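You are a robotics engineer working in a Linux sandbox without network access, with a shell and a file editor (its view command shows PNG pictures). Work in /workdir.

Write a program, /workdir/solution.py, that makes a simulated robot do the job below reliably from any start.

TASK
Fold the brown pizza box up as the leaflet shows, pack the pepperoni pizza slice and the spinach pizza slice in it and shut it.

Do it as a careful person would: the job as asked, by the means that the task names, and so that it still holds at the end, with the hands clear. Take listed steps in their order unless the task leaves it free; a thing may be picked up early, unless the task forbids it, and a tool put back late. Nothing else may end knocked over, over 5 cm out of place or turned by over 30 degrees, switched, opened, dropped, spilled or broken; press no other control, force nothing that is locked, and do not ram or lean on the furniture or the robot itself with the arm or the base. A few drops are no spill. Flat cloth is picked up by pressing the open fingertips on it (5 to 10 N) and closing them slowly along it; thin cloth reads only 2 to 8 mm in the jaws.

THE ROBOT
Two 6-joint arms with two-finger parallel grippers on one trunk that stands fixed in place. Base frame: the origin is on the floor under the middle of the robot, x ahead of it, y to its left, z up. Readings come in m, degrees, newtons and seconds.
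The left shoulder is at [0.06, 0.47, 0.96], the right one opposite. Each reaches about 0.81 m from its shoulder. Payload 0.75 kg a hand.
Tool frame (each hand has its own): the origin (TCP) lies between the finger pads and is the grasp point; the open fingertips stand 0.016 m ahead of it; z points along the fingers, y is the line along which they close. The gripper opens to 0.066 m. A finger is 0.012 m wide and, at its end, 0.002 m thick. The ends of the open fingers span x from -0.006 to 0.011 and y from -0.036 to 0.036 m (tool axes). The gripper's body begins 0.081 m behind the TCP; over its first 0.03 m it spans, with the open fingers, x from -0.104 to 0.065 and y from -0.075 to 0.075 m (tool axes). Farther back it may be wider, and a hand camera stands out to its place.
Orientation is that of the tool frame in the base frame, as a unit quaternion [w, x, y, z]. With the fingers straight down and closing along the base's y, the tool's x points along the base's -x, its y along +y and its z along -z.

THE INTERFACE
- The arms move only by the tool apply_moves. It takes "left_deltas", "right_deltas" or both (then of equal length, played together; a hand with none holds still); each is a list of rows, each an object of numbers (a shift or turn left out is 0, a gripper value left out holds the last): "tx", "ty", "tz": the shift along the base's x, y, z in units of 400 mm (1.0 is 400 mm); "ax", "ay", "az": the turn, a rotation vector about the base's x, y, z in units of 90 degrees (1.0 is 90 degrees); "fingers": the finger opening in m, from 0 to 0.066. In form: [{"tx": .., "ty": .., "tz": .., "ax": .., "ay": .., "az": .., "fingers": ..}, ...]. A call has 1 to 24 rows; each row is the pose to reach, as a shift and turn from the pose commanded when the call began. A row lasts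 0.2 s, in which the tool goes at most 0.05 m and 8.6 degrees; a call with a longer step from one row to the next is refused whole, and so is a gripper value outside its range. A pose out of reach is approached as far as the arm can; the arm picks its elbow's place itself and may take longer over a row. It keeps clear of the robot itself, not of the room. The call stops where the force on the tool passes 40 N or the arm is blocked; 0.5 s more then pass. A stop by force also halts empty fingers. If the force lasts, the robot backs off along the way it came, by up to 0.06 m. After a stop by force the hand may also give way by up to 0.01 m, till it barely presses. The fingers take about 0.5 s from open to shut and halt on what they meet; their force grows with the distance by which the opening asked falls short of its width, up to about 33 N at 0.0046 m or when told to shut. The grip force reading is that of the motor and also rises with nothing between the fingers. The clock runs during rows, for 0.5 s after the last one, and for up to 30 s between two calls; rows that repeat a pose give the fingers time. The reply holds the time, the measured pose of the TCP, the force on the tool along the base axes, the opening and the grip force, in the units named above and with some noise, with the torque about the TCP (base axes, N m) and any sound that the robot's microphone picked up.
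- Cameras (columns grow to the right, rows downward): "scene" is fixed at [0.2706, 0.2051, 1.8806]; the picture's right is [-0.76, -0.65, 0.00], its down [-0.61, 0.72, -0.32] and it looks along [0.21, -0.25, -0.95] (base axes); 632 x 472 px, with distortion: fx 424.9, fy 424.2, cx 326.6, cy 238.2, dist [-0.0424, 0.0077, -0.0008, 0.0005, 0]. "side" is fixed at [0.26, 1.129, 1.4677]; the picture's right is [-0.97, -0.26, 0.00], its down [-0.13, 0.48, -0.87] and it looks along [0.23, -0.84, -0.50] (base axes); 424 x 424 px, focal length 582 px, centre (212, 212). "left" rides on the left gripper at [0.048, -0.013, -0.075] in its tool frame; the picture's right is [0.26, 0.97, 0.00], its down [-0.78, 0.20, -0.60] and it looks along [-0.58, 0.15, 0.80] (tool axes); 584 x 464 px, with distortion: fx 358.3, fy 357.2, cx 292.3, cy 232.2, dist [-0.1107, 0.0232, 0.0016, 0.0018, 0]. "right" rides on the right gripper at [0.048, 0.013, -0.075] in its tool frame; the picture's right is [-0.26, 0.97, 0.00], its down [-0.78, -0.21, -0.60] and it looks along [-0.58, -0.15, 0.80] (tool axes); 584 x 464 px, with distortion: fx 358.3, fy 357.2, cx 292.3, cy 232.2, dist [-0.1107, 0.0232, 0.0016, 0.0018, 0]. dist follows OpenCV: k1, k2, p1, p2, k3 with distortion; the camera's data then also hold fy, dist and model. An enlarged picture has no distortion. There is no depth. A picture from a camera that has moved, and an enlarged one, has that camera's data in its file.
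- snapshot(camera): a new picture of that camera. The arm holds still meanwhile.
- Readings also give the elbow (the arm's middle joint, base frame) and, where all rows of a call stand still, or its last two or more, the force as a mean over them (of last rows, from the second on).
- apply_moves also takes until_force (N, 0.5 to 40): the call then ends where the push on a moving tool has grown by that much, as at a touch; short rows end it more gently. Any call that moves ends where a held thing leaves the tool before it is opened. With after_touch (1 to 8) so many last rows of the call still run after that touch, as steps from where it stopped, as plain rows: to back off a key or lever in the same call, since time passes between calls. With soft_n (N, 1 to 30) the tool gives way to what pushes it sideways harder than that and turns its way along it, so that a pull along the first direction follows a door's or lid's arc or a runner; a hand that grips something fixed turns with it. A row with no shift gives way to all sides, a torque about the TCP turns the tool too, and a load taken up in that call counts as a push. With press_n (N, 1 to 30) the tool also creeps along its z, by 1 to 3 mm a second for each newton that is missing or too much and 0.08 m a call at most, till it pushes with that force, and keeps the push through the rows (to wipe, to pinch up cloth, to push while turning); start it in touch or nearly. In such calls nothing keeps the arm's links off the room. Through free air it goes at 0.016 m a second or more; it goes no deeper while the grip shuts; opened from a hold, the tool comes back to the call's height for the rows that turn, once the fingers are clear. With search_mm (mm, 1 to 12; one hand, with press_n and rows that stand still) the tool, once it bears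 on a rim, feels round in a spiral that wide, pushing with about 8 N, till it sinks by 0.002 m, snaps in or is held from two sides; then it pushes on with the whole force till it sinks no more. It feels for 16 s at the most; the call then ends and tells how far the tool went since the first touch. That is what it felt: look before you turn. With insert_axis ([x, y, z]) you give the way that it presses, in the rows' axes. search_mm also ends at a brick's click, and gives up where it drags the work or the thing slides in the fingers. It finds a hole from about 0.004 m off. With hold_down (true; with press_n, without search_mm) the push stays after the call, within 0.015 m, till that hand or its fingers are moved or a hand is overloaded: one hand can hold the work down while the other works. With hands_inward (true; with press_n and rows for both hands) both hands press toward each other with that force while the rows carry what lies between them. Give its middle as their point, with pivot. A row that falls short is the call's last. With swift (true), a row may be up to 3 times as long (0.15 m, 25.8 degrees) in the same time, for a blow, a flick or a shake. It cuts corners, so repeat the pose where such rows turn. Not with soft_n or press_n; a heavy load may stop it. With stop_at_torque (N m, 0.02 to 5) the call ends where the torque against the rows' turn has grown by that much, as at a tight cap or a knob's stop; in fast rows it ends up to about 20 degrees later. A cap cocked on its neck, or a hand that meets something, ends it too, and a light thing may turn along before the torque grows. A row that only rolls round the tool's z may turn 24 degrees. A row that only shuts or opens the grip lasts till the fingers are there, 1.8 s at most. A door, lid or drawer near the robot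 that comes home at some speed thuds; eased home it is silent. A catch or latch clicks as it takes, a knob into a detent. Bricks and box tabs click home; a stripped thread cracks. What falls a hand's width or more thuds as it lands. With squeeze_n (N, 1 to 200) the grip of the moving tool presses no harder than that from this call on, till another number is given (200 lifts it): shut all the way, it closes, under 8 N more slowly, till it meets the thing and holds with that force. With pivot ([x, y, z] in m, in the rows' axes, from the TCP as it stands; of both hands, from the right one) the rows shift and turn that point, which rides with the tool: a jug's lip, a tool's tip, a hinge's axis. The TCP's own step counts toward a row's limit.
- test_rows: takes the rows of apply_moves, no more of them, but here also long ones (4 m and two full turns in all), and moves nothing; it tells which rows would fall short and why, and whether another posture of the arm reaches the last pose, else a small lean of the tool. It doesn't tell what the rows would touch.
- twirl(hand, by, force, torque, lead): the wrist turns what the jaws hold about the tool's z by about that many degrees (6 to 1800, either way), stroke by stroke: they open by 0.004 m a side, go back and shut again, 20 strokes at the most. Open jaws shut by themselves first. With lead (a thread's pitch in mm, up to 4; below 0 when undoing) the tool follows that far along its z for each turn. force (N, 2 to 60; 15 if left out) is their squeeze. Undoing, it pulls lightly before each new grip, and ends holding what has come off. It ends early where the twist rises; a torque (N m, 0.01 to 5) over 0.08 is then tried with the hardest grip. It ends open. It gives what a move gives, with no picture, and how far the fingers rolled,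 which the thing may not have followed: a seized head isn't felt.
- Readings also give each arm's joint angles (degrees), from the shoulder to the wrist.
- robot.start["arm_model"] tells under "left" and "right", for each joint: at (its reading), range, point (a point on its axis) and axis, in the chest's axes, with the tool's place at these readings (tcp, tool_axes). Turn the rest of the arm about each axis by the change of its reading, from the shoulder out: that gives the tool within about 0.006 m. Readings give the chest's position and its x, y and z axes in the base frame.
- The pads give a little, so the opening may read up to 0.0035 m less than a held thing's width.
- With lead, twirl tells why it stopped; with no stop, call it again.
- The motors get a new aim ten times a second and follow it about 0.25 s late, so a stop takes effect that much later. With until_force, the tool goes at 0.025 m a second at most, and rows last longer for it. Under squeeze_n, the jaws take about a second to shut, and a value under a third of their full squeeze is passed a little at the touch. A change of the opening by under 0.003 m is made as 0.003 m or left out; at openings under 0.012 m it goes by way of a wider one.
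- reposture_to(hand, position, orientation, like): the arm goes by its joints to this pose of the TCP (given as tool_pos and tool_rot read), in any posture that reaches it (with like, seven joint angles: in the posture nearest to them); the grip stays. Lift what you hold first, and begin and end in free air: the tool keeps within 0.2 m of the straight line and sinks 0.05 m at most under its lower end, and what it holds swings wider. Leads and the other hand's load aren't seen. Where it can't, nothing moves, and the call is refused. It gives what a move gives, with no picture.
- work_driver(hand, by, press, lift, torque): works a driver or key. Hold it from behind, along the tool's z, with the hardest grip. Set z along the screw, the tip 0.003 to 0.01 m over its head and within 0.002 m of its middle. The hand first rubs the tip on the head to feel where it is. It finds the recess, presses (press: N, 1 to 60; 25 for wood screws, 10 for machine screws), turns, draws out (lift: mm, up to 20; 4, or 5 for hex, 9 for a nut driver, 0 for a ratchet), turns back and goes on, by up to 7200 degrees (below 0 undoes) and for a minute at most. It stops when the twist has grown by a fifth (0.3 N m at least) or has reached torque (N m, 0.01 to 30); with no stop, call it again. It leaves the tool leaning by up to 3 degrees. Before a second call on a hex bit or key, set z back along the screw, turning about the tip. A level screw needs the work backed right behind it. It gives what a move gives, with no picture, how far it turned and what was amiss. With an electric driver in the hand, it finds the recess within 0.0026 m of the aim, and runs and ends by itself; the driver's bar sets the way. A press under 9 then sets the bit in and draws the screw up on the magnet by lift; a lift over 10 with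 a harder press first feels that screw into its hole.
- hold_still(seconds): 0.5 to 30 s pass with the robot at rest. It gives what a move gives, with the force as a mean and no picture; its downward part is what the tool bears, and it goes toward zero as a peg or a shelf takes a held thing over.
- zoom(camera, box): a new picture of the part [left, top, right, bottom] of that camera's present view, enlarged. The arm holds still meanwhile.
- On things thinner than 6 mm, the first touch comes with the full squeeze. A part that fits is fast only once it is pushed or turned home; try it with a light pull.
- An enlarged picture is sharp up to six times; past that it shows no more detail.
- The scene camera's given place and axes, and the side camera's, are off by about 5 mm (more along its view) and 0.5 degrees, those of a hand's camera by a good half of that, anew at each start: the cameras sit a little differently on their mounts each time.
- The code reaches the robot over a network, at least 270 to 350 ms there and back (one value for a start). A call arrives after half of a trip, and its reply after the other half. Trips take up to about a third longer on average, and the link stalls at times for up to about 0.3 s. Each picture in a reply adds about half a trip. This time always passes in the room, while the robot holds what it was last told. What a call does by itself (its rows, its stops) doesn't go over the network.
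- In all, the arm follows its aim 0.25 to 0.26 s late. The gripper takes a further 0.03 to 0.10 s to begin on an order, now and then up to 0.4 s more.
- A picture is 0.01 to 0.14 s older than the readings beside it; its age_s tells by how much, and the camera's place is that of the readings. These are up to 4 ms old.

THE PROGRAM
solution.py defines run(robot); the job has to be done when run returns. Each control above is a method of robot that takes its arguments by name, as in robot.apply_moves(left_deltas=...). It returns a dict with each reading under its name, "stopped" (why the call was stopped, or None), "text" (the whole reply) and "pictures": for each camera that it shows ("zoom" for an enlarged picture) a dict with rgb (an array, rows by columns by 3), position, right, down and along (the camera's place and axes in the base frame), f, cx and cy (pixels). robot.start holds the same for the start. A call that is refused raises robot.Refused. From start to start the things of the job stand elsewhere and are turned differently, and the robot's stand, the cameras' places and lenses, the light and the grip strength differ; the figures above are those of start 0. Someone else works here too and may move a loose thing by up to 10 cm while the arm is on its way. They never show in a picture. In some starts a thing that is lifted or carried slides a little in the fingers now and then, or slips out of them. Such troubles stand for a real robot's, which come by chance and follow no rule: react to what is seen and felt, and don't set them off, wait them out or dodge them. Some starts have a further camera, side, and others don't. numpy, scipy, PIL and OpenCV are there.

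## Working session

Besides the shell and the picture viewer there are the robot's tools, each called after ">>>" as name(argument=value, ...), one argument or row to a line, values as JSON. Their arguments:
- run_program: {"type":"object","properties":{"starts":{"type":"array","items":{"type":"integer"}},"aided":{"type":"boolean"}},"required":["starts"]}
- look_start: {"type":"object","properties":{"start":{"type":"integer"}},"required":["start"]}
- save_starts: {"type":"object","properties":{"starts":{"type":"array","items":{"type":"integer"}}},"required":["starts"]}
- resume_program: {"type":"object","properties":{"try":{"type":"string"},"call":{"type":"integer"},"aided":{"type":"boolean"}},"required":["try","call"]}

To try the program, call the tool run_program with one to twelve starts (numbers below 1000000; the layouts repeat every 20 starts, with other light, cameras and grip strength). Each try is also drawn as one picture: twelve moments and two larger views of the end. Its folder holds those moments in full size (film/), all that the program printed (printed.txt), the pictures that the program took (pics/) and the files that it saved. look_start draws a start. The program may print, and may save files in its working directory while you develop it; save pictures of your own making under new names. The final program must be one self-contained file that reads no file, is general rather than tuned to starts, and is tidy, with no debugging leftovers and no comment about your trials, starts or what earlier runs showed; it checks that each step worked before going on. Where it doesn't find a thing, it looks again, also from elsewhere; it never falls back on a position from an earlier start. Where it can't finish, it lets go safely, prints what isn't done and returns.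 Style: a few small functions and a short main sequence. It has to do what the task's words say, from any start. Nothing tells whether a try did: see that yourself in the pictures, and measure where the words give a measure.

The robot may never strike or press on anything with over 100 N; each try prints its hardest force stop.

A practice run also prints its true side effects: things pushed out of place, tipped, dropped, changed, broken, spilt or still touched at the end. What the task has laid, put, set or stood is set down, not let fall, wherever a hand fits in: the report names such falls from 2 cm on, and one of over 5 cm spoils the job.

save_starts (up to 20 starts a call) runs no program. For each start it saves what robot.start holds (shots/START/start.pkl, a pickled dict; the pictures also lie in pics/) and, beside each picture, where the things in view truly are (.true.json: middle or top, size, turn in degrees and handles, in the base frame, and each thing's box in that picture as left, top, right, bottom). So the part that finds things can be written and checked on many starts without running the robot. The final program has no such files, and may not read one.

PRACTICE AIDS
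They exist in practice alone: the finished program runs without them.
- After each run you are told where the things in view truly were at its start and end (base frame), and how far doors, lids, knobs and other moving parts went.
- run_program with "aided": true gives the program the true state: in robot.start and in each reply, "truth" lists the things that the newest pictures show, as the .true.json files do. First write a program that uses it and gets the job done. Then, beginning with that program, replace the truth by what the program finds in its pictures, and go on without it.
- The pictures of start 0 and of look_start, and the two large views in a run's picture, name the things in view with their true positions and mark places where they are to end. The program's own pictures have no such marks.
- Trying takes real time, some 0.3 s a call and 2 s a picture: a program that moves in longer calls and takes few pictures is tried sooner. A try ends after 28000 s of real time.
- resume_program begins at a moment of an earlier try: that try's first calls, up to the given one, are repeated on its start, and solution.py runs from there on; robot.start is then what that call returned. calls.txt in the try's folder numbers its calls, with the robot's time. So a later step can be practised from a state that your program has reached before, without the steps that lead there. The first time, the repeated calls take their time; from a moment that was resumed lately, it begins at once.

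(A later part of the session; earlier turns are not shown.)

View /workdir/pics/m.png

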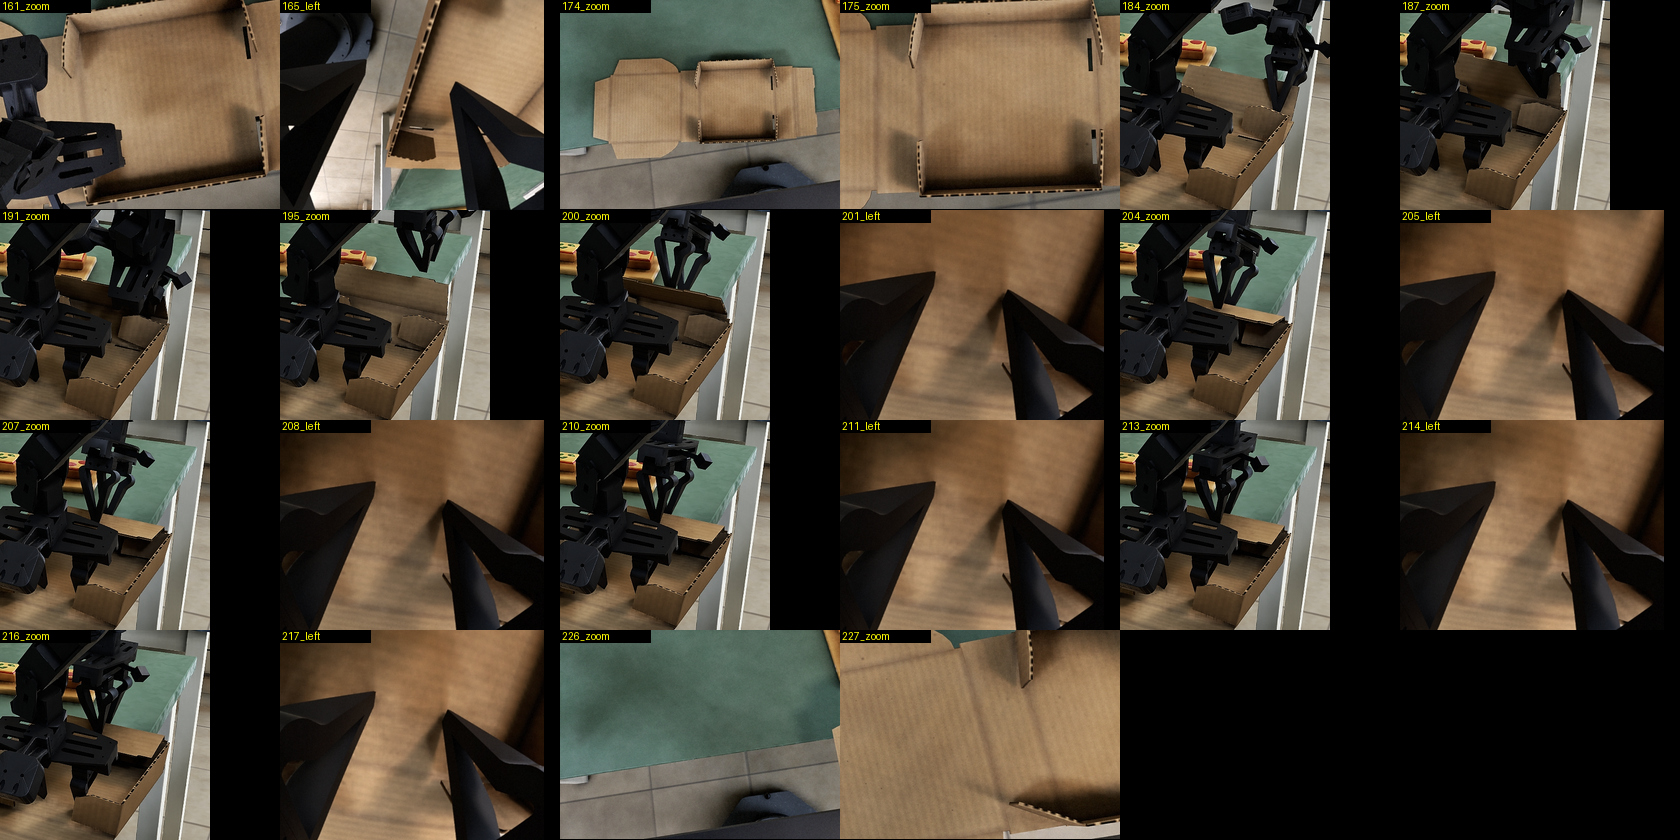

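```bash
cd /workdir; ls; ls dev; wc -l dev/*.py
```

```text
__pycache__
dev
pics
runs
shots
solution.py
start0
an1.py
an10.py
an11.py
an2.py
an3.py
an4.py
an5.py
an6.py
an7.py
an8.py
an9.py
box.py
dbg.py
e1.py
e10.py
e11.py
e12.py
e13.py
e14.py
e15.py
e16.py
e17.py
e18.py
e19.py
e2.py
e20.py
e3.py
e4.py
e5.py
e6.py
e7.py
e8.py
e9.py
flat.py
job.py
l.sh
lib.py
lib1.py
mk.sh
mock.py
mont.py
off.py
   37 dev/an1.py
   15 dev/an10.py
   11 dev/an11.py
   23 dev/an2.py
   20 dev/an3.py
   35 dev/an4.py
    9 dev/an5.py
   17 dev/an6.py
   20 dev/an7.py
   16 dev/an8.py
   25 dev/an9.py
   56 dev/box.py
   32 dev/dbg.py
   12 dev/e1.py
   12 dev/e10.py
   12 dev/e11.py
    9 dev/e12.py
   22 dev/e13.py
   16 dev/e14.py
    9 dev/e15.py
    3 dev/e16.py
   20 dev/e17.py
   21 dev/e18.py
   13 dev/e19.py
   14 dev/e2.py
    6 dev/e20.py
    8 dev/e3.py
   14 dev/e4.py
   26 dev/e5.py
   15 dev/e6.py
   27 dev/e7.py
   28 dev/e8.py
   10 dev/e9.py
   31 dev/flat.py
  196 dev/job.py
  180 dev/lib.py
  133 dev/lib1.py
   37 dev/mock.py
   17 dev/mont.py
   13 dev/off.py
 1220 total
```

```bash
cd /workdir; cat dev/lib.py dev/box.py dev/dbg.py
```

```text
import cv2
import numpy as np
from scipy.ndimage import gaussian_filter, map_coordinates
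from scipy.optimize import least_squares
from scipy.spatial.transform import Rotation
np.set_printoptions(precision=4, suppress=True, linewidth=200)

def A(v): return np.array(v, float)
def unit(v): return A(v) / np.linalg.norm(v)
def turn(v): return cv2.Rodrigues(np.radians(A(v)))[0]
def angle_of(R): return np.degrees(Rotation.from_matrix(R).as_rotvec())
def Rz(a): return turn([0, 0, a])
def frame(z, y):
    z = unit(z); y = unit(y - z * (A(y) @ z)); return np.c_[np.cross(y, z), y, z]
def tilt(az, el):
    az, el = np.radians([az, el]); return A([np.cos(el) * np.cos(az), np.cos(el) * np.sin(az), -np.sin(el)])
DOWN = np.diag([-1., 1, -1])
UP = A([0, 0, 1])
TABLE = 0.74
TIP = 0.016
JOINTS = [0, 1, 3, 4, 5, 6]
SAG = A([0, 2.3, 1.7, 2, 1, 0])
LAG = A([[.12, .15, .35, .2, .22, .15], [0, 1.4, .35, .5, .6, 0]])
STIFF = A([72., 220, 170, 60, 65, 12])

HULL = A([(x, y, z) for z in (-.081, -.111) for x, w in ((.02, .075), (-.02, .075), (-.104, .025)) for y in (w, -w)]
         + [(.062, 0, -.065), (0, .05, 0), (0, -.05, 0), (.035, 0, -.2), (-.035, 0, -.2), (0, .035, -.2), (0, -.035, -.2)])
TRUNK = A([.18, .835])

class Failed(Exception): pass

def at(p, R, f=0., side=0, push=(0, 0, 0)):
    """pose that puts the finger tip (side -1/+1: that finger's pad, 0: middle) at p"""
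    return A(p) - R @ A([0, side * f / 2, TIP]), R, f, A(push)

class Arm:
    def __init__(s, name, model, reply):
        s.name = name
        s.axis, s.point, s.zero, s.range = (A(model[k])[JOINTS] for k in ('axis', 'point', 'at', 'range'))
        s.axis /= np.linalg.norm(s.axis, axis=1)[:, None]
        s.point += reply['chest position']
        s.tcp = A(model['tcp']) + reply['chest position'], Rotation.from_matrix(A(model['tool_axes']).T).as_matrix()
        s.shift, s.twist = np.zeros(3), np.eye(3)
        s.read(reply); s.restart()
        s.fingers = s.width
    def read(s, r):
        n = s.name
        s.raw = A(r[n + '_tool_pos']), Rotation.from_quat(np.roll(r[n + '_tool_rot'], -1)).as_matrix()
        s.joints, s.width = A(r[n + '_joint angles'])[JOINTS], r[n + '_gripper_width']
        s.force, s.torque, s.grip = A(r[n + '_wrist_force']), A(r[n + '_wrist_torque']), r[n + '_grip_force']
    pos = property(lambda s: s.raw[0] + s.shift)
    rot = property(lambda s: s.twist @ s.raw[1])
    def restart(s):
        s.cmd, s.goal, s.q = s.raw, (s.pos, s.rot), s.joints.copy()
        s.play, s.push = np.zeros(6), np.zeros(3)
    def correct(s, shift, twist=np.eye(3)):
        s.shift, s.twist, s.goal = s.shift + shift, twist @ s.twist, (s.goal[0] + shift, twist @ s.goal[1])
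    def tip(s, side=0): return s.pos + s.rot @ A([0, side * s.width / 2, TIP])
    def forward(s, q):
        R, t, axes, points = np.eye(3), np.zeros(3), [], []
        for a, p, d in zip(s.axis, s.point, q - s.zero):
            axes.append(R @ a); points.append(R @ p + t)
            Q = turn(a * d); t = t + R @ (p - Q @ p); R = R @ Q
        p = R @ s.tcp[0] + t
        return p, R @ s.tcp[1], np.radians(np.c_[np.cross(axes, p - A(points)), np.degrees(axes)].T)
    def solve(s, p, R, q):
        w = A([1, 1, 1, .003, .003, .003])
        for _ in range(30):
            p0, R0, J = s.forward(q); e = np.r_[p - p0, angle_of(R @ R0.T)] * w
            if np.linalg.norm(e) < 1e-4: break
            J = J * w[:, None]
            d = np.linalg.solve(J.T @ J + 2e-8 * np.eye(6), J.T @ e)
            J = J * ((q + d > s.range[:, 0]) & (q + d < s.range[:, 1]) | (q > s.range[:, 0]) & (q < s.range[:, 1]))
            d = np.linalg.solve(J.T @ J + 2e-8 * np.eye(6), J.T @ e)
            q = np.clip(q + d * min(1, 20 / max(abs(d).max(), 1e-9)), *s.range.T)
        return q, np.linalg.norm(e)
    def command(s, p, R, push):
        p, R = p - s.shift, s.twist.T @ R
        q, miss = s.solve(p, R, s.q)
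        if miss > .002: raise Failed(f'the {s.name} hand does not reach {p.round(3)} {q.round(0)}')
        s.play = np.clip(s.play + (q - s.q) / .15, -1, 1); s.q = q
        J = s.forward(q)[2]; lever = np.degrees(J[2])
        d = J @ (SAG * lever + (LAG[0] + LAG[1] * abs(lever)) * s.play + np.degrees(np.degrees(J[:3].T @ push) / STIFF))
        return p + d[:3], turn(d[3:]) @ R
    def posture(s, path):
        """the joint angles at the start of a path that carry it out with the most room to spare"""
        poses = [path[0][:2]] + [between(a, b, f) for a, b in zip(path, path[1:]) for n in [int(np.ceil(rows_needed(a, b, .04, 8)))] for f in np.arange(1, n + 1) / n]
        poses = [(p - s.shift, s.twist.T @ R) for p, R in poses]
        wrist = poses[0][0] - .2 * poses[0][1][:, 2] - s.point[1]
        yaw = s.zero[0] + np.degrees(np.arctan2(*wrist[1::-1]) - np.arctan2(-s.axis[1][0], s.axis[1][1])) * s.axis[0][2]
        best = -np.inf, None
        if min(((p + HULL @ R.T)[:, ::2] - TRUNK).max(1).min() for p, R in poses) < .004: return best
        for seed in ((0, 50, -100), (0, 50, 100), (0, -50, -100), (0, -50, 100), (90, 50, 0), (-90, 50, 0), (90, -50, 0), (-90, -50, 0)):
            q, track = np.r_[yaw, 30, 80, seed], []
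            for p, R in poses:
                q, miss = s.solve(p, R, q); track.append(q)
                if miss > .0005: break
            else:
                track = A(track)
                room = np.minimum(track - s.range[:, 0], s.range[:, 1] - track).min(0) / [10, 3, 3, 12, 6, 12]
                score = min(room.min(), 25 / (1 + abs(np.diff(track, axis=0, prepend=track[:1])).max()), 2) - abs(track[0] - s.q).sum() / 2000
                if score > best[0]: best = score, track[0]
        return best
    def error(s): return np.r_[s.goal[0] - s.pos, angle_of(s.goal[1] @ s.rot.T)]

def between(a, b, f):
    return a[0] + f * (b[0] - a[0]), turn(f * angle_of(b[1] @ a[1].T)) @ a[1]
def rows_needed(a, b, step, degrees):
    return max(np.linalg.norm(b[0] - a[0]) / step, np.linalg.norm(angle_of(b[1] @ a[1].T)) / degrees, 1e-3)

class Bot:
    def __init__(s, robot):
        s.robot, s.reply, s.calls = robot, robot.start, 0
        s.arms = {h: Arm(h, robot.start['arm_model'][h], robot.start) for h in ('left', 'right')}
        s.left, s.right = s.arms['left'], s.arms['right']
        s.cams = {n: dict(p, rgb=None, shape=p['rgb'].shape) for n, p in robot.start['pictures'].items()}
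    def call(s, name, **arguments):
        s.reply = getattr(s.robot, name)(**arguments); s.calls += 1
        if 'left_tool_pos' in s.reply:
            for arm in s.arms.values(): arm.read(s.reply)
        extra = [l for l in s.reply['text'].split('\n') if not l.startswith(('t:', 'stops so far', 'left_', 'right_', 'chest', 'left joints', 'right joints'))]
        if extra and name == 'apply_moves': print('TEXT', s.calls, extra)
        return s.reply
    def move(s, step=0.035, degrees=6., hold=0, options={}, **paths):
        """paths: hand -> list of (pos, R, fingers, push), played together, waypoint by waypoint"""
        paths = {h: (p if isinstance(p, list) else [p]) for h, p in paths.items()}
        rows = []
        for h in paths: s.arms[h].q = s.arms[h].solve(*s.arms[h].raw, s.arms[h].joints)[0]
        for k in range(max(map(len, paths.values()))):
            legs = {}
            for h, p in paths.items():
                arm = s.arms[h]; now = arm.goal + (arm.fingers, arm.push)
                to = tuple(p[min(k, len(p) - 1)]) + (None,) * 3
                to = tuple(now[i] if to[i] is None else to[i] for i in range(4))
                legs[h] = now, to; arm.goal, arm.fingers, arm.push = (A(to[0]), to[1]), to[2], A(to[3])
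            n = int(np.ceil(max(max(rows_needed(a, b, step, degrees), np.linalg.norm(b[3] - a[3]) / 3) for a, b in legs.values())))
            for f in np.arange(1, n + 1) / n:
                row = {h: s.arms[h].command(*between(a, b, f), a[3] + f * (b[3] - a[3])) + (b[2] if b[2] != a[2] and f * n < 1.5 else None,) for h, (a, b) in legs.items()}
                last = rows[-1] if rows else {h: s.arms[h].cmd for h in row}
                m = int(np.ceil(max(rows_needed(last[h], row[h], .047, 8.2) for h in row)))
                rows += [{h: between(last[h], row[h], j / m) + (None,) for h in row} for j in range(1, m)] + [row]
        rows += [{h: r[:2] + (None,) for h, r in rows[-1].items()}] * hold
        for part in (rows[i:i + 24] for i in range(0, len(rows), 24)):
            deltas = {}
            for h in paths:
                p0, R0 = s.arms[h].cmd; s.arms[h].cmd = part[-1][h][:2]
                deltas[h + '_deltas'] = [dict(zip(('tx', 'ty', 'tz', 'ax', 'ay', 'az'), np.r_[(p - p0) / .4, angle_of(R @ R0.T) / 90].tolist()), **({} if f is None else {'fingers': float(np.clip(f, 0, .066))}))
                                         for p, R, f in (row[h] for row in part)]
            if s.call('apply_moves', **deltas, **options)['stopped']:
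                print('STOP', s.calls, s.reply['stopped'])
                for h in paths: s.arms[h].restart()
                return False
            for h in paths: jlog(s, h, part is rows or part[-1] is rows[-1])
        return True
    reach = move
    def travel(s, hand, pose, joints):
        """by the joints to a pose in free air"""
        arm = s.arms[hand]; p, R = pose[0] - arm.shift, arm.twist.T @ pose[1]
        s.call('reposture_to', hand=hand, position=p.tolist(), orientation=np.roll(Rotation.from_matrix(R).as_quat(), 1).tolist(), like=np.insert(joints, 2, 0).tolist())
        if abs(joints - arm.joints).max() > 5 or s.reply['stopped']: print('TRAVEL', s.calls, hand, joints.round(), arm.joints.round(), s.reply['stopped'])
        arm.play = np.sign(arm.joints - arm.q); arm.cmd, arm.goal, arm.q = (p, R), pose[:2], joints
    def touch(s, hand, height, side=0, limit=.012):
        """lowers the fingertip onto a surface of known height and takes that as the measure of its own"""
        arm = s.arms[hand]; lag = []
        while arm.goal[0][2] - arm.pos[2] + arm.tip(side)[2] > height - limit:
            s.move(**{hand: (arm.goal[0] - .003 * UP,)}, step=.0015)
            lag.append(-arm.error()[2])
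            if lag[-1] - min(lag + [.001]) > .0025:
                print('touch', hand, (A(lag) * 1000).round(1), 'off', round((height - arm.tip(side)[2]) * 1000, 1))
                arm.correct((height - arm.tip(side)[2]) * UP)
                return
        raise Failed('felt no surface')
    def snap(s, cam): return s.call('snapshot', camera=cam)['pictures'][cam]
    def zoom(s, cam, p, size):
        pic = s.cams[cam]
        d = A(p) - pic['position']; z = d @ pic['along']
        u = pic['cx'] + pic['f'] * (d @ pic['right']) / z; v = pic['cy'] + pic['f'] * (d @ pic['down']) / z
        H, W = pic['shape'][:2]; w = min(pic['f'] * size / z / 2, W / 2); h = w * H / W
        u = np.clip(u, w, W - w); v = np.clip(v, h, H - h)
        return s.call('zoom', camera=cam, box=[int(u - w), int(v - h), int(u + w), int(v + h)])['pictures']['zoom']

# ---- box model (mm in the flat blank; X across, Y toward the front wall)
def both(half): return half + [(-x, y) for x, y in half[::-1]]
PANELS = {
    'base': (None, None, both([(91.5, -96.7), (91.5, 96.5)])),
    'front wall': ('base', (0, 96.5, 1, 0), both([(92.9, 96.5), (92.9, 144.6)])),
    'wall top': ('front wall', (0, 144.6, 1, 0), both([(88.5, 144.6), (88.5, 151.4)])),
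    'inner wall': ('wall top', (0, 151.4, 1, 0), both([(88.5, 151.4), (85.1, 196.7), (67.7, 196.7), (65.3, 199.7), (35, 199.7), (32.7, 196.7)])),
    'back wall': ('base', (0, -96.7, -1, 0), both([(91.5, -144.8), (91.5, -96.7)])),
    'lid': ('back wall', (0, -144.8, -1, 0), both([(87.3, -327.5), (87.3, -144.8)])),
    'lid flap': ('lid', (0, -327.5, -1, 0), both([(69.8, -367.3), (81.6, -327.5)])),
}
for side, k in (('left', 1), ('right', -1)):
    for name, parent, (x, y, ax, ay), outline in (
            ('side', 'base', (91.5, 0, 0, -1), [(91.5, -93.4), (139.6, -93.4), (139.6, 93.4), (91.5, 93.4)]),
            ('front ear', side + ' side', (0, 93.4, 1, 0), [(95.1, 93.4), (137.4, 93.4), (137.4, 132.6), (127.4, 152.3), (95.1, 152.3)]),
            ('back ear', side + ' side', (0, -93.4, -1, 0), [(95.1, -148.7), (127.2, -148.7), (137.3, -129.3), (137.3, -93.4), (95.1, -93.4)]),
            ('lid wing', 'lid', (87.3, 0, 0, -1), [(87.3, -321.7), (126.6, -305.7), (126.6, -195.5), (119, -180), (110.7, -167), (96.7, -154.4), (87.3, -151.5)])):
        PANELS[f'{side} {name}'] = (parent, (k * x, y, ax, k * ay), [(k * u, v) for u, v in outline][::k])
HALF = 0.0015

def placed(folds):
    """panel -> (R, t): flat blank coordinates (mid-plane at z = 0) to box coordinates"""
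    out = {'base': (np.eye(3), A([0, 0, HALF]))}
    for name, (parent, hinge, _) in PANELS.items():
        if parent:
            R, t = out[parent]; p = A([hinge[0], hinge[1], 0]) / 1000
            Q = turn(A([hinge[2], hinge[3], 0]) * folds.get(name, 0.))
            out[name] = R @ Q, t + R @ (p - Q @ p)
    return out
OUTLINE = {n: A(v[2]) / 1000 for n, v in PANELS.items()}
def inside(name, xy):
    poly = OUTLINE[name]; a, b = poly[:, None], np.roll(poly, -1, 0)[:, None]
    with np.errstate(all='ignore'):
        cross = ((a[..., 1] > xy[:, 1]) != (b[..., 1] > xy[:, 1])) & (xy[:, 0] < a[..., 0] + (xy[:, 1] - a[..., 1]) * (b[..., 0] - a[..., 0]) / (b[..., 1] - a[..., 1]))
    return cross.sum(0) % 2 == 1
def rim(name, gap=.004):
    poly = OUTLINE[name]; pts, out = [], []
    for a, b in zip(poly, np.roll(poly, -1, 0)):
        L = np.linalg.norm(b - a); n = int(L / gap)
        if n > 1:
            pts += [a + (b - a) * (i + .5) / n for i in range(n)]; out += [A([b[1] - a[1], a[0] - b[0]]) / L] * n
    pts, out = A(pts), A(out)
    free = ~np.any([inside(m, pts + .001 * out) for m in PANELS], 0)
    return np.c_[pts, np.zeros(len(pts))][free], np.c_[out, np.zeros(len(pts))][free]
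RIM = {n: rim(n) for n in PANELS}

class View:
    def __init__(s, pic):
        s.R = Rotation.from_matrix(np.c_[pic['right'], pic['down'], pic['along']]).as_matrix(); s.p = A(pic["position"])
        s.K = A([[pic['f'], 0, pic['cx'] - .5], [0, pic.get('fy', pic['f']), pic['cy'] - .5], [0, 0, 1.]])
        s.rgb = np.ascontiguousarray(pic['rgb'])
        if pic.get('dist') is not None: s.rgb = cv2.undistort(s.rgb, s.K, A(pic["dist"]))
    def project(s, P, R=None, p=None):
        d = (P - (s.p if p is None else p)) @ (s.R if R is None else R)
        return d[..., :2] / np.maximum(d[..., 2:], 1e-3) * s.K[[0, 1], [0, 1]] + s.K[:2, 2]
import json, pickle, builtins
_log = open('log.txt', 'w')
def print(*a): builtins.print(*a, file=_log, flush=True)
def truth(r): return {t['name'].replace('brown pizza box ', ''): t for t in r.get('truth', [])}
def angles(r): return {n: t['now'] for n, t in truth(r).items() if 'now' in t}
def short(r): return ' '.join(f"{''.join(w[0] for w in n.split())}={v:.1f}" for n, v in sorted(angles(r).items()) if abs(v) > .5)
def boxframe(t):
    c = A(t['brown pizza box']['centre']); c[2] = 0.74
    return c, Rz(t['brown pizza box']['yaw'] - 180)
def show(b, tag='', hs=('left', 'right')):
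    for h in hs:
        a = b.arms[h]; e = -a.error()
        print(f"[{b.calls}] {tag} {h[0]} p{a.pos} err{(e[:3] * 1000).round(1)} r{e[3:].round(1)} F{a.force} w{a.width}")
def peek(b, p, size=.35, cam='side', tag=''):
    b.zoom(cam, p, size); t = truth(b.reply); box = t.get('brown pizza box')
    print(f'[{b.calls}]', tag, short(b.reply), box and (box['centre'], box['yaw'] % 360 - 180, box['tilt']))
    return t
def save(b, name='state', **kw):
    r, b.robot = b.robot, None; rep, b.reply = b.reply, None
    pickle.dump((b.__dict__.copy() | {'arms': {h: a.__dict__ for h, a in b.arms.items()}, 'left': None, 'right': None}, kw), open(f'{name}.pkl', 'wb')); b.robot, b.reply = r, rep
    print('SAVED', name, 'at call', b.calls)
def restore(robot, blob):
    import base64, zlib
    d, kw = pickle.loads(zlib.decompress(base64.b64decode(blob)))
    b = Bot.__new__(Bot); b.__dict__.update(d); b.robot = robot; b.reply = robot.start
    for h in list(b.arms):
        a = Arm.__new__(Arm); a.__dict__.update(b.arms[h]); b.arms[h] = a; setattr(b, h, a)
    return b, kw
_jl = open('joints.txt', 'w')
def jlog(b, h, last):
    a = b.arms[h]
    if last: builtins.print(json.dumps([b.calls, h, a.q.tolist(), a.solve(*a.cmd, a.q)[0].tolist(), a.joints.tolist(), a.solve(*a.raw, a.q)[0].tolist(), a.play.tolist(), a.width]), file=_jl, flush=True)
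```

```bash
cd /workdir; cat dev/job.py dev/e18.py dev/e20.py dev/mk.sh
```

```text
EDGE = 0.35
CLEAR = 0.88
class Box:
    def __init__(s): s.c, s.yaw, s.folds = A([0, 0, TABLE]), 0., {n: 0. for n in PANELS if n != 'base'}
    def set(s, c=None, yaw=None, folds={}):
        new = Box(); new.c, new.yaw, new.folds = s.c if c is None else A([c[0], c[1], TABLE]), s.yaw if yaw is None else yaw, s.folds | folds
        return new
    def place(s, panel='base'):
        R, t = placed(s.folds)[panel]
        return Rz(s.yaw) @ R, s.c + Rz(s.yaw) @ t
    def point(s, X, Y, Z=0.): return s.c + Rz(s.yaw) @ A([X, Y, Z]) / 1000
    def hold(s, panel, angle, xy, along, flip):
        """the pose of fingers that lie on both faces of a panel at this angle, their tips at xy, pointing along"""
        R, t = s.set(folds={panel: angle}).place(panel)
        return t + R @ A([*xy, 0]) / 1000, frame(R @ A([*along, 0]), flip * R[:, 2])

def look(b, box, tag=''):
    t = peek(b, box.point(0, -85, 20), .7, 'scene', tag)
    if 'brown pizza box' in t: box.c, B = boxframe(t); box.yaw += (angle_of(B)[2] - box.yaw + 180) % 360 - 180
    box.folds.update(angles(b.reply))
    t = peek(b, box.point(0, -20, 20), .3, 'scene', tag); box.folds.update(angles(b.reply))

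def lifted(pose, dz, back=0.): return (pose[0] + dz * UP - back * pose[1][:, 2],) + tuple(pose[1:3]) + (np.zeros(3),)

def begin(b, hand, *options):
    """goes to the start of the path, among these, that suits the arm best"""
    arm = b.arms[hand]
    options = [[lifted(path[0], max(0, CLEAR - path[0][0][2]))] + path for path in options]
    if arm.pos[2] < CLEAR - .005: b.reach(**{hand: (arm.pos + (CLEAR - arm.pos[2]) * UP,)})
    (score, joints), k = max(((arm.posture(path), k) for k, path in enumerate(options)), key=lambda x: x[0][0])
    if score < 1: print('posture', hand, k, round(score, 2))
    if joints is None: raise Failed('out of reach')
    b.travel(hand, options[k][0], joints)
    return k

def drag(b, box, shift):
    R = frame(-UP, Rz(box.yaw) @ A([1, 0, 0]))
    down = at(box.point(0, 0, 3), R, .04)
    b.reach(left=[lifted(down, .03), lifted(down, .01)], step=.02); b.touch('left', TABLE + .003)
    push = A([0, 0, -7])
    b.move(left=[down[:3] + (push,), (down[0] + shift, R, None, push + 3 * unit(shift))], step=.012); show(b, 'drag', ['left'])
    b.reach(left=lifted((b.left.pos, R, None), .1)); box.c = box.c + shift

def side_path(box, name, flip, Y, over):
    k = 1 if 'left' in name else -1
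    grip = lambda a, X=97.5: box.hold(name, a, (k * X, Y), (-k, 0), flip)
    R = grip(45)[1]
    def beside(a, el, depth, gap, w):
        R = grip(el)[1]
        return at(grip(a, 139.6)[0] + depth * R[:, 2] - flip * gap * R[:, 1], R, w, -flip)
    approach = [beside(0, el, depth, .009, .066) for el, depth in ((75, -.07), (75, -.02), (72, .004), (65, .015), (55, .026))]
    closing = [beside(a, 45, .042, gap, w) for a, w, gap in ((0, .066, .008), (0, .046, .002), (8, .036, .002), (16, .026, .002), (26, .015, .002))] + [at(*grip(45))]
    return approach, closing, [at(*grip(a)) for a in np.linspace(45, over, 12)]

def fold_side(b, box, name, Y=-40, over=115, places=[]):
    j = 1 if 'left' in name else -1
    def more(flip, slant):
        grip = lambda a, place=box: at(*place.hold(name, a, (j * 116, Y), (-j, j * slant), flip))
        return [grip(a) for a in (65, 95, 115, 135, 148)], [grip(a) for a in (125, 105, 85)] + [grip(90, place) for place in places]
    paths = [side_path(box, name, flip, Y, over) + more(flip, slant) for flip in (1, -1) for slant in (0, .3)]
    k = begin(b, 'left', *(sum(p, []) for p in paths)); approach, closing, bending, tilting, back = paths[k]
    b.reach(left=approach[1]); show(b, '', ['left'])
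    b.move(left=approach[2:] + closing[:1], step=.012); show(b, '', ['left'])
    b.move(left=closing, step=.004, hold=3, options=dict(squeeze_n=24)); show(b, 'shut', ['left'])
    b.move(left=bending + bending[3:4], degrees=5)
    b.move(left=(None, None, .016), hold=2); b.move(left=tilting[0][:2], step=.01, hold=1); b.move(left=(None, None, 0.), hold=4, options=dict(squeeze_n=200))
    b.move(left=tilting, degrees=5, hold=20); show(b, 'bent', ['left']); peek(b, tilting[0][0], .3)
    b.move(left=back, step=.02, degrees=5)
    release(b, 'left', .04); box.folds[name] = 82
    if places: box.c, box.yaw = places[-1].c, places[-1].yaw

def turning(box, to, n=12):
    """places of the blank on its way round, its middle keeping near the table's edge"""
    start, end = box.point(0, -85), to.point(0, -85)
    for f in np.linspace(0, 1, n + 1):
        yaw = box.yaw + f * (to.yaw - box.yaw); middle = start + f * (end - start)
        middle[0] += (EDGE + .03 - middle[0]) * min(1, 4 * f, 4 - 4 * f)
        yield box.set(middle + Rz(yaw) @ A([0, .085, 0]), yaw)

def park(b, hand):
    k = 1 if hand == 'left' else -1
    begin(b, hand, [(A([.3, k * .6, 1.]), DOWN, None)])

def grasp(b, hand, squeeze, *options, aside=np.zeros(3)):
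    """takes a panel between the fingers, at the first pose of the path that suits the arm best, and returns the rest of it"""
    k = begin(b, hand, *([lifted(path[0], 0, .07)] + path for path in options)); path = options[k]
    down = path[0][0] + aside, path[0][1], .056
    b.reach(**{hand: lifted(down, 0, .05)}); b.snap(hand)
    if not b.move(**{hand: [down, path[0][:2]]}, step=.02): raise Failed('blocked')
    show(b, 'down', [hand])
    b.move(**{hand: (None, None, 0.)}, options=dict(squeeze_n=squeeze), hold=4); show(b, 'shut', [hand])
    return path[1:]

def release(b, hand, width=.03):
    arm = b.arms[hand]
    b.move(**{hand: (None, None, width)}, hold=2)
    b.reach(**{hand: lifted(arm.goal + (None,), 0, .06)}, step=.025)

def slide(b, box, hand, wall, Y, places):
    k = 1 if 'left' in wall else -1
    path = grasp(b, hand, 24, *([at(*place.hold(wall, a, (k * 108, Y), (-k, 0), flip)) for a, place in [(82, box)] + [(96, p) for p in places]] for flip in (1, -1)))
    b.move(**{hand: path}, step=.02, degrees=5, hold=1); show(b, 'slid', [hand])
    release(b, hand, .05); box.c, box.yaw = places[-1].c, places[-1].yaw

def fold_ear(b, box, hand, ear, over=150):
    k, j = 1 if 'left' in ear else -1, 1 if 'front' in ear else -1
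    folds = box.folds; box = box.set(folds={ear.split()[0] + ' side': 88})
    angles = [box.folds[ear]] + list(np.linspace(box.folds[ear] + 5, over, 15)) + list(np.linspace(over, .58 * over, 5))
    path = grasp(b, hand, 24, *([at(*box.hold(ear, a, (k * 118, j * 130), (-k, 0), flip)) for a in angles] for flip in (1, -1)), aside=Rz(box.yaw) @ A([k * .011, 0, 0]))
    b.move(**{hand: path[:15]}, degrees=7.5, hold=14); show(b, 'bent', [hand]); peek(b, path[0][0], .4)
    b.move(**{hand: path[15:]}, degrees=6)
    release(b, hand, .02); folds[ear] = .58 * over

def viewpoint(target, az, height=.17):
    x = -A([np.cos(np.radians(az)), np.sin(np.radians(az)), 0])
    return A(target) + height * UP + (height + .01) * .72 * x, frame(-UP, np.cross(-UP, x)), .066

def both_ways(path):
    return path, [(p, R @ Rz(180), *rest) for p, R, *rest in path]

def press(b, hand, point, R, width, force, flips=2):
    """holds the card down with the fingertips"""
    down = at(point, R, width)
    paths = both_ways([lifted(down, .07), lifted(down, .015), down])[:flips]
    path = paths[begin(b, hand, *paths)]
    b.move(**{hand: path[:2]}); b.move(**{hand: [path[2], path[2][:3] + (-force * UP,)]}, step=.008); show(b, 'press', [hand])

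def let_go(b, hand):
    arm = b.arms[hand]
    b.move(**{hand: [arm.goal + (None, np.zeros(3)), lifted(arm.goal + (None,), .08)]}, step=.025)

def lean(box, az, el, across=True):
    """fingers that point toward this bearing on the box, side by side or one over the other"""
    z = Rz(box.yaw) @ tilt(az, el); y = Rz(box.yaw + az) @ A([0, 1, 0])
    return frame(z, y if across else np.cross(y, z))

def prong(box, point, el, gap, flip, outer):
    """one of two fingers that stand one behind the other, leaning toward the front, with its tip at this point"""
    R = lean(box, -90, el, False) @ Rz(90 - 90 * flip)
    return at(point, R, gap / 1000, np.sign(R[:, 1] @ Rz(box.yaw) @ A([0, outer, 0])))

def raise_front(b, box, X=68):
    def path(flip):
        def under(a):
            R, t = box.set(folds={'front wall': a}).place('front wall'); el = np.clip(a, 45, 60)
            depth = 25 * (a < 50)
            return prong(box, t + R @ A([X, 197 if depth else 175, -1.5]) / 1000 + depth / 1000 * lean(box, -90, el)[:, 2], el, 66, flip, 1)
        return [prong(box, box.point(X, Y, Z), el, 66, flip, 1) for Y, Z, el in ((217, 70, 62), (217, 15, 56), (213, -12, 48), (186, -25, 45))], [under(a) for a in (0, 15, 30, 45, 60, 75, 90)]
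    paths = [path(1), path(-1)]
    approach, rising = paths[begin(b, 'right', *(sum(p, []) for p in paths))]
    b.move(right=approach[:2]); b.snap('right')
    b.move(right=approach[2:], step=.012); show(b, '', ['right']); peek(b, box.point(0, 140, 20), .3)
    b.move(right=rising[:3], step=.01); show(b, '', ['right']); peek(b, box.point(0, 140, 20), .3)
    b.move(right=rising[3:], step=.012, hold=15); show(b); peek(b, box.point(0, 90, 40), .3)
    b.move(right=[rising[5], rising[4], rising[3], lifted(rising[3], .02, .05)], step=.02)

def roll_over(b, box, X=0):
    def path(flip):
        def face(a, psi, el, gap, off=1.5):
            R, t = box.set(folds={'front wall': a, 'wall top': min(psi - 25, 90), 'inner wall': max(psi - 90, 25)}).place('inner wall')
            return prong(box, t + R @ A([X, 182, -off]) / 1000, el, gap, flip, -1)
        first = face(45, 55, 65, 60, 15)
        return [lifted(first, .07), first], [face(*r) for r in ((52, 66, 65, 60), (66, 72, 65, 60), (80, 80, 65, 58), (88, 92, 65, 52), (90, 105, 67, 46), (90, 120, 70, 41), (90, 135, 75, 34), (90, 150, 80, 26), (90, 165, 86, 18), (90, 180, 90, 12))]
    paths = [path(1), path(-1)]
    rising, rolling = paths[begin(b, 'right', *(p + q for p, q in paths))]
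    b.move(right=rising)
    for i in range(0, 10, 2): b.move(right=rolling[i:i + 2], step=.005); show(b, str(i), ['right']); peek(b, box.point(0, 90, 40), .3); b.snap('left')
    b.move(right=(None, None, 0.), options=dict(squeeze_n=30), hold=4); show(b, 'pinched'); peek(b, box.point(0, 90, 40), .3); b.snap('left')
    let_go(b, 'left')
    release(b, 'right', .04)

def shove(b, box, hand, shift):
    arm = b.arms[hand]
    b.move(**{hand: [(None, None, None, arm.push + 4 * unit(shift)), (arm.goal[0] + shift,), (None, None, None, arm.push)]}, step=.015); show(b, 'shoved', [hand])
    box.c = box.c + shift

def strip_path(box, flip, X, el=52):
    def grip(a, psi=0, Y=165):
        return box.set(folds={'front wall': a, 'wall top': psi / 5}).hold('inner wall', psi * .8, (X, Y), (0, -1), flip)
    def beside(a, el, depth, gap, w):
        R = grip(el)[1]
        return at(grip(0, a, 197)[0] + depth * R[:, 2] - flip * gap * R[:, 1], R, w, -flip)
    approach = [beside(0, e, depth, .009, .066) for e, depth in ((75, -.07), (75, -.02), (72, .004), (65, .015), (58, .023))]
    closing = [beside(a, el, depth, gap, w) for a, depth, w, gap in ((0, .03, .066, .008), (0, .03, .05, .002), (10, .032, .038, .002), (20, .032, .027, .002), (32, .032, .016, .002))] + [at(*grip(10, el - 10))]
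    rising = [at(*grip(a, p)) for a, p in ((25, 32), (40, 25), (60, 18), (75, 15), (89, 12))]
    rolling = [at(*grip(a, p)) for a, p in ((70, 40), (50, 60), (30, 80), (15, 102))]
    return approach, closing, rising, rolling, [at(*grip(a, p)) for a, p in ((30, 75), (45, 55))]

def fold_strip(b, box, X=55):
    paths = [strip_path(box, flip, X) for flip in (1, -1)]
    approach, closing, rising, rolling, back = paths[begin(b, 'right', *(sum(p, []) for p in paths))]
    b.move(right=approach[1]); b.move(right=approach[2:] + closing[:1], step=.012); show(b, '', ['right'])
    b.move(right=closing, step=.004, hold=3, options=dict(squeeze_n=200)); show(b, 'shut', ['right']); peek(b, box.point(0, 120, 30), .3)
    b.move(right=rising, degrees=5, step=.015, hold=15); show(b, 'risen', ['right']); peek(b, box.point(0, 120, 30), .3)
    b.move(right=rolling, degrees=5, step=.015, hold=18); show(b, 'rolled', ['right']); peek(b, box.point(0, 120, 30), .3)
    b.move(right=back, degrees=5); release(b, 'right', .03); peek(b, box.point(0, 120, 30), .3)
def run(robot):
    b=Bot(robot); box=Box(); t=truth(robot.start); box.c,B=boxframe(t); box.yaw=angle_of(B)[2]
    begin(b,'right',[viewpoint(box.point(0,-230),90)]); calflat(b,'right',box.c,B)
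    park(b,'right')
    begin(b,'left',[viewpoint(box.point(0,0),-90)]); calflat(b,'left',box.c,B)
    begin(b,'left',[at(box.point(0,0,60),frame(-UP,Rz(box.yaw)@A([1,0,0])),.04)])
    drag(b,box,A([.44-box.c[0],0,0])); look(b,box)
    fold_side(b,box,'right side'); look(b,box)
    slide(b,box,'left','right side',-50,list(turning(box,box.set((.442,.19),-182),14)))
    park(b,'left'); look(b,box); save(b,'s3',box=box.__dict__)
    fold_side(b,box,'left side',Y=-10,places=[box.set((.39,.22),-180)])
    park(b,'left'); look(b,box); save(b,'s4',box=box.__dict__)
    for side,X in (('right',70),('left',-70)):
        press(b,'right',box.point(X,185,3),lean(box,-90,50,False),0.,5)
        for ear in ('front','back'): fold_ear(b,box,'left',f'{side} {ear} ear',152)
        let_go(b,'right')
    park(b,'right'); look(b,box); save(b,'s5',box=box.__dict__)
    press(b,'left',box.point(0,-50,3),lean(box,90,72)@Rz(180),.045,10,1)
    raise_front(b,box)
    shove(b,box,'left',A([.40,.07,TABLE])-box.c); look(b,box); save(b,'s6',box=box.__dict__)
    roll_over(b,box); park(b,'right'); park(b,'left'); look(b,box); save(b,'s7',box=box.__dict__)
def run(robot):
    b,k=restore(robot,BLOB); box=Box(); box.__dict__=k['box']
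    slide(b,box,'left','left side',-20,[box.set((.39,.15),-184),box.set((.40,.05),-188)]); park(b,'left'); look(b,box)
    press(b,'left',box.point(0,-55,3),lean(box,90,72)@Rz(180),.045,9,1); save(b,'s6',box=box.__dict__)
    fold_strip(b,box); save(b,'s7',box=box.__dict__)
    roll_over(b,box); park(b,'right'); park(b,'left'); look(b,box); save(b,'s8',box=box.__dict__)
#!/bin/bash
# mk.sh [-s RUN/state.pkl] files... -> solution.py
cd /workdir; blob=""
if [ "$1" = "-s" ]; then f=$(ls runs/$2*/$3.pkl | tail -1); blob=$(python3 -c "import base64,zlib;print('BLOB='+repr(base64.b64encode(zlib.compress(open('$f','rb').read())).decode()))"); shift 3; fi
( cat dev/dbg.py dev/lib.py dev/box.py; echo "$blob"; cat "$@" ) > solution.py; python3 -m py_compile solution.py
```

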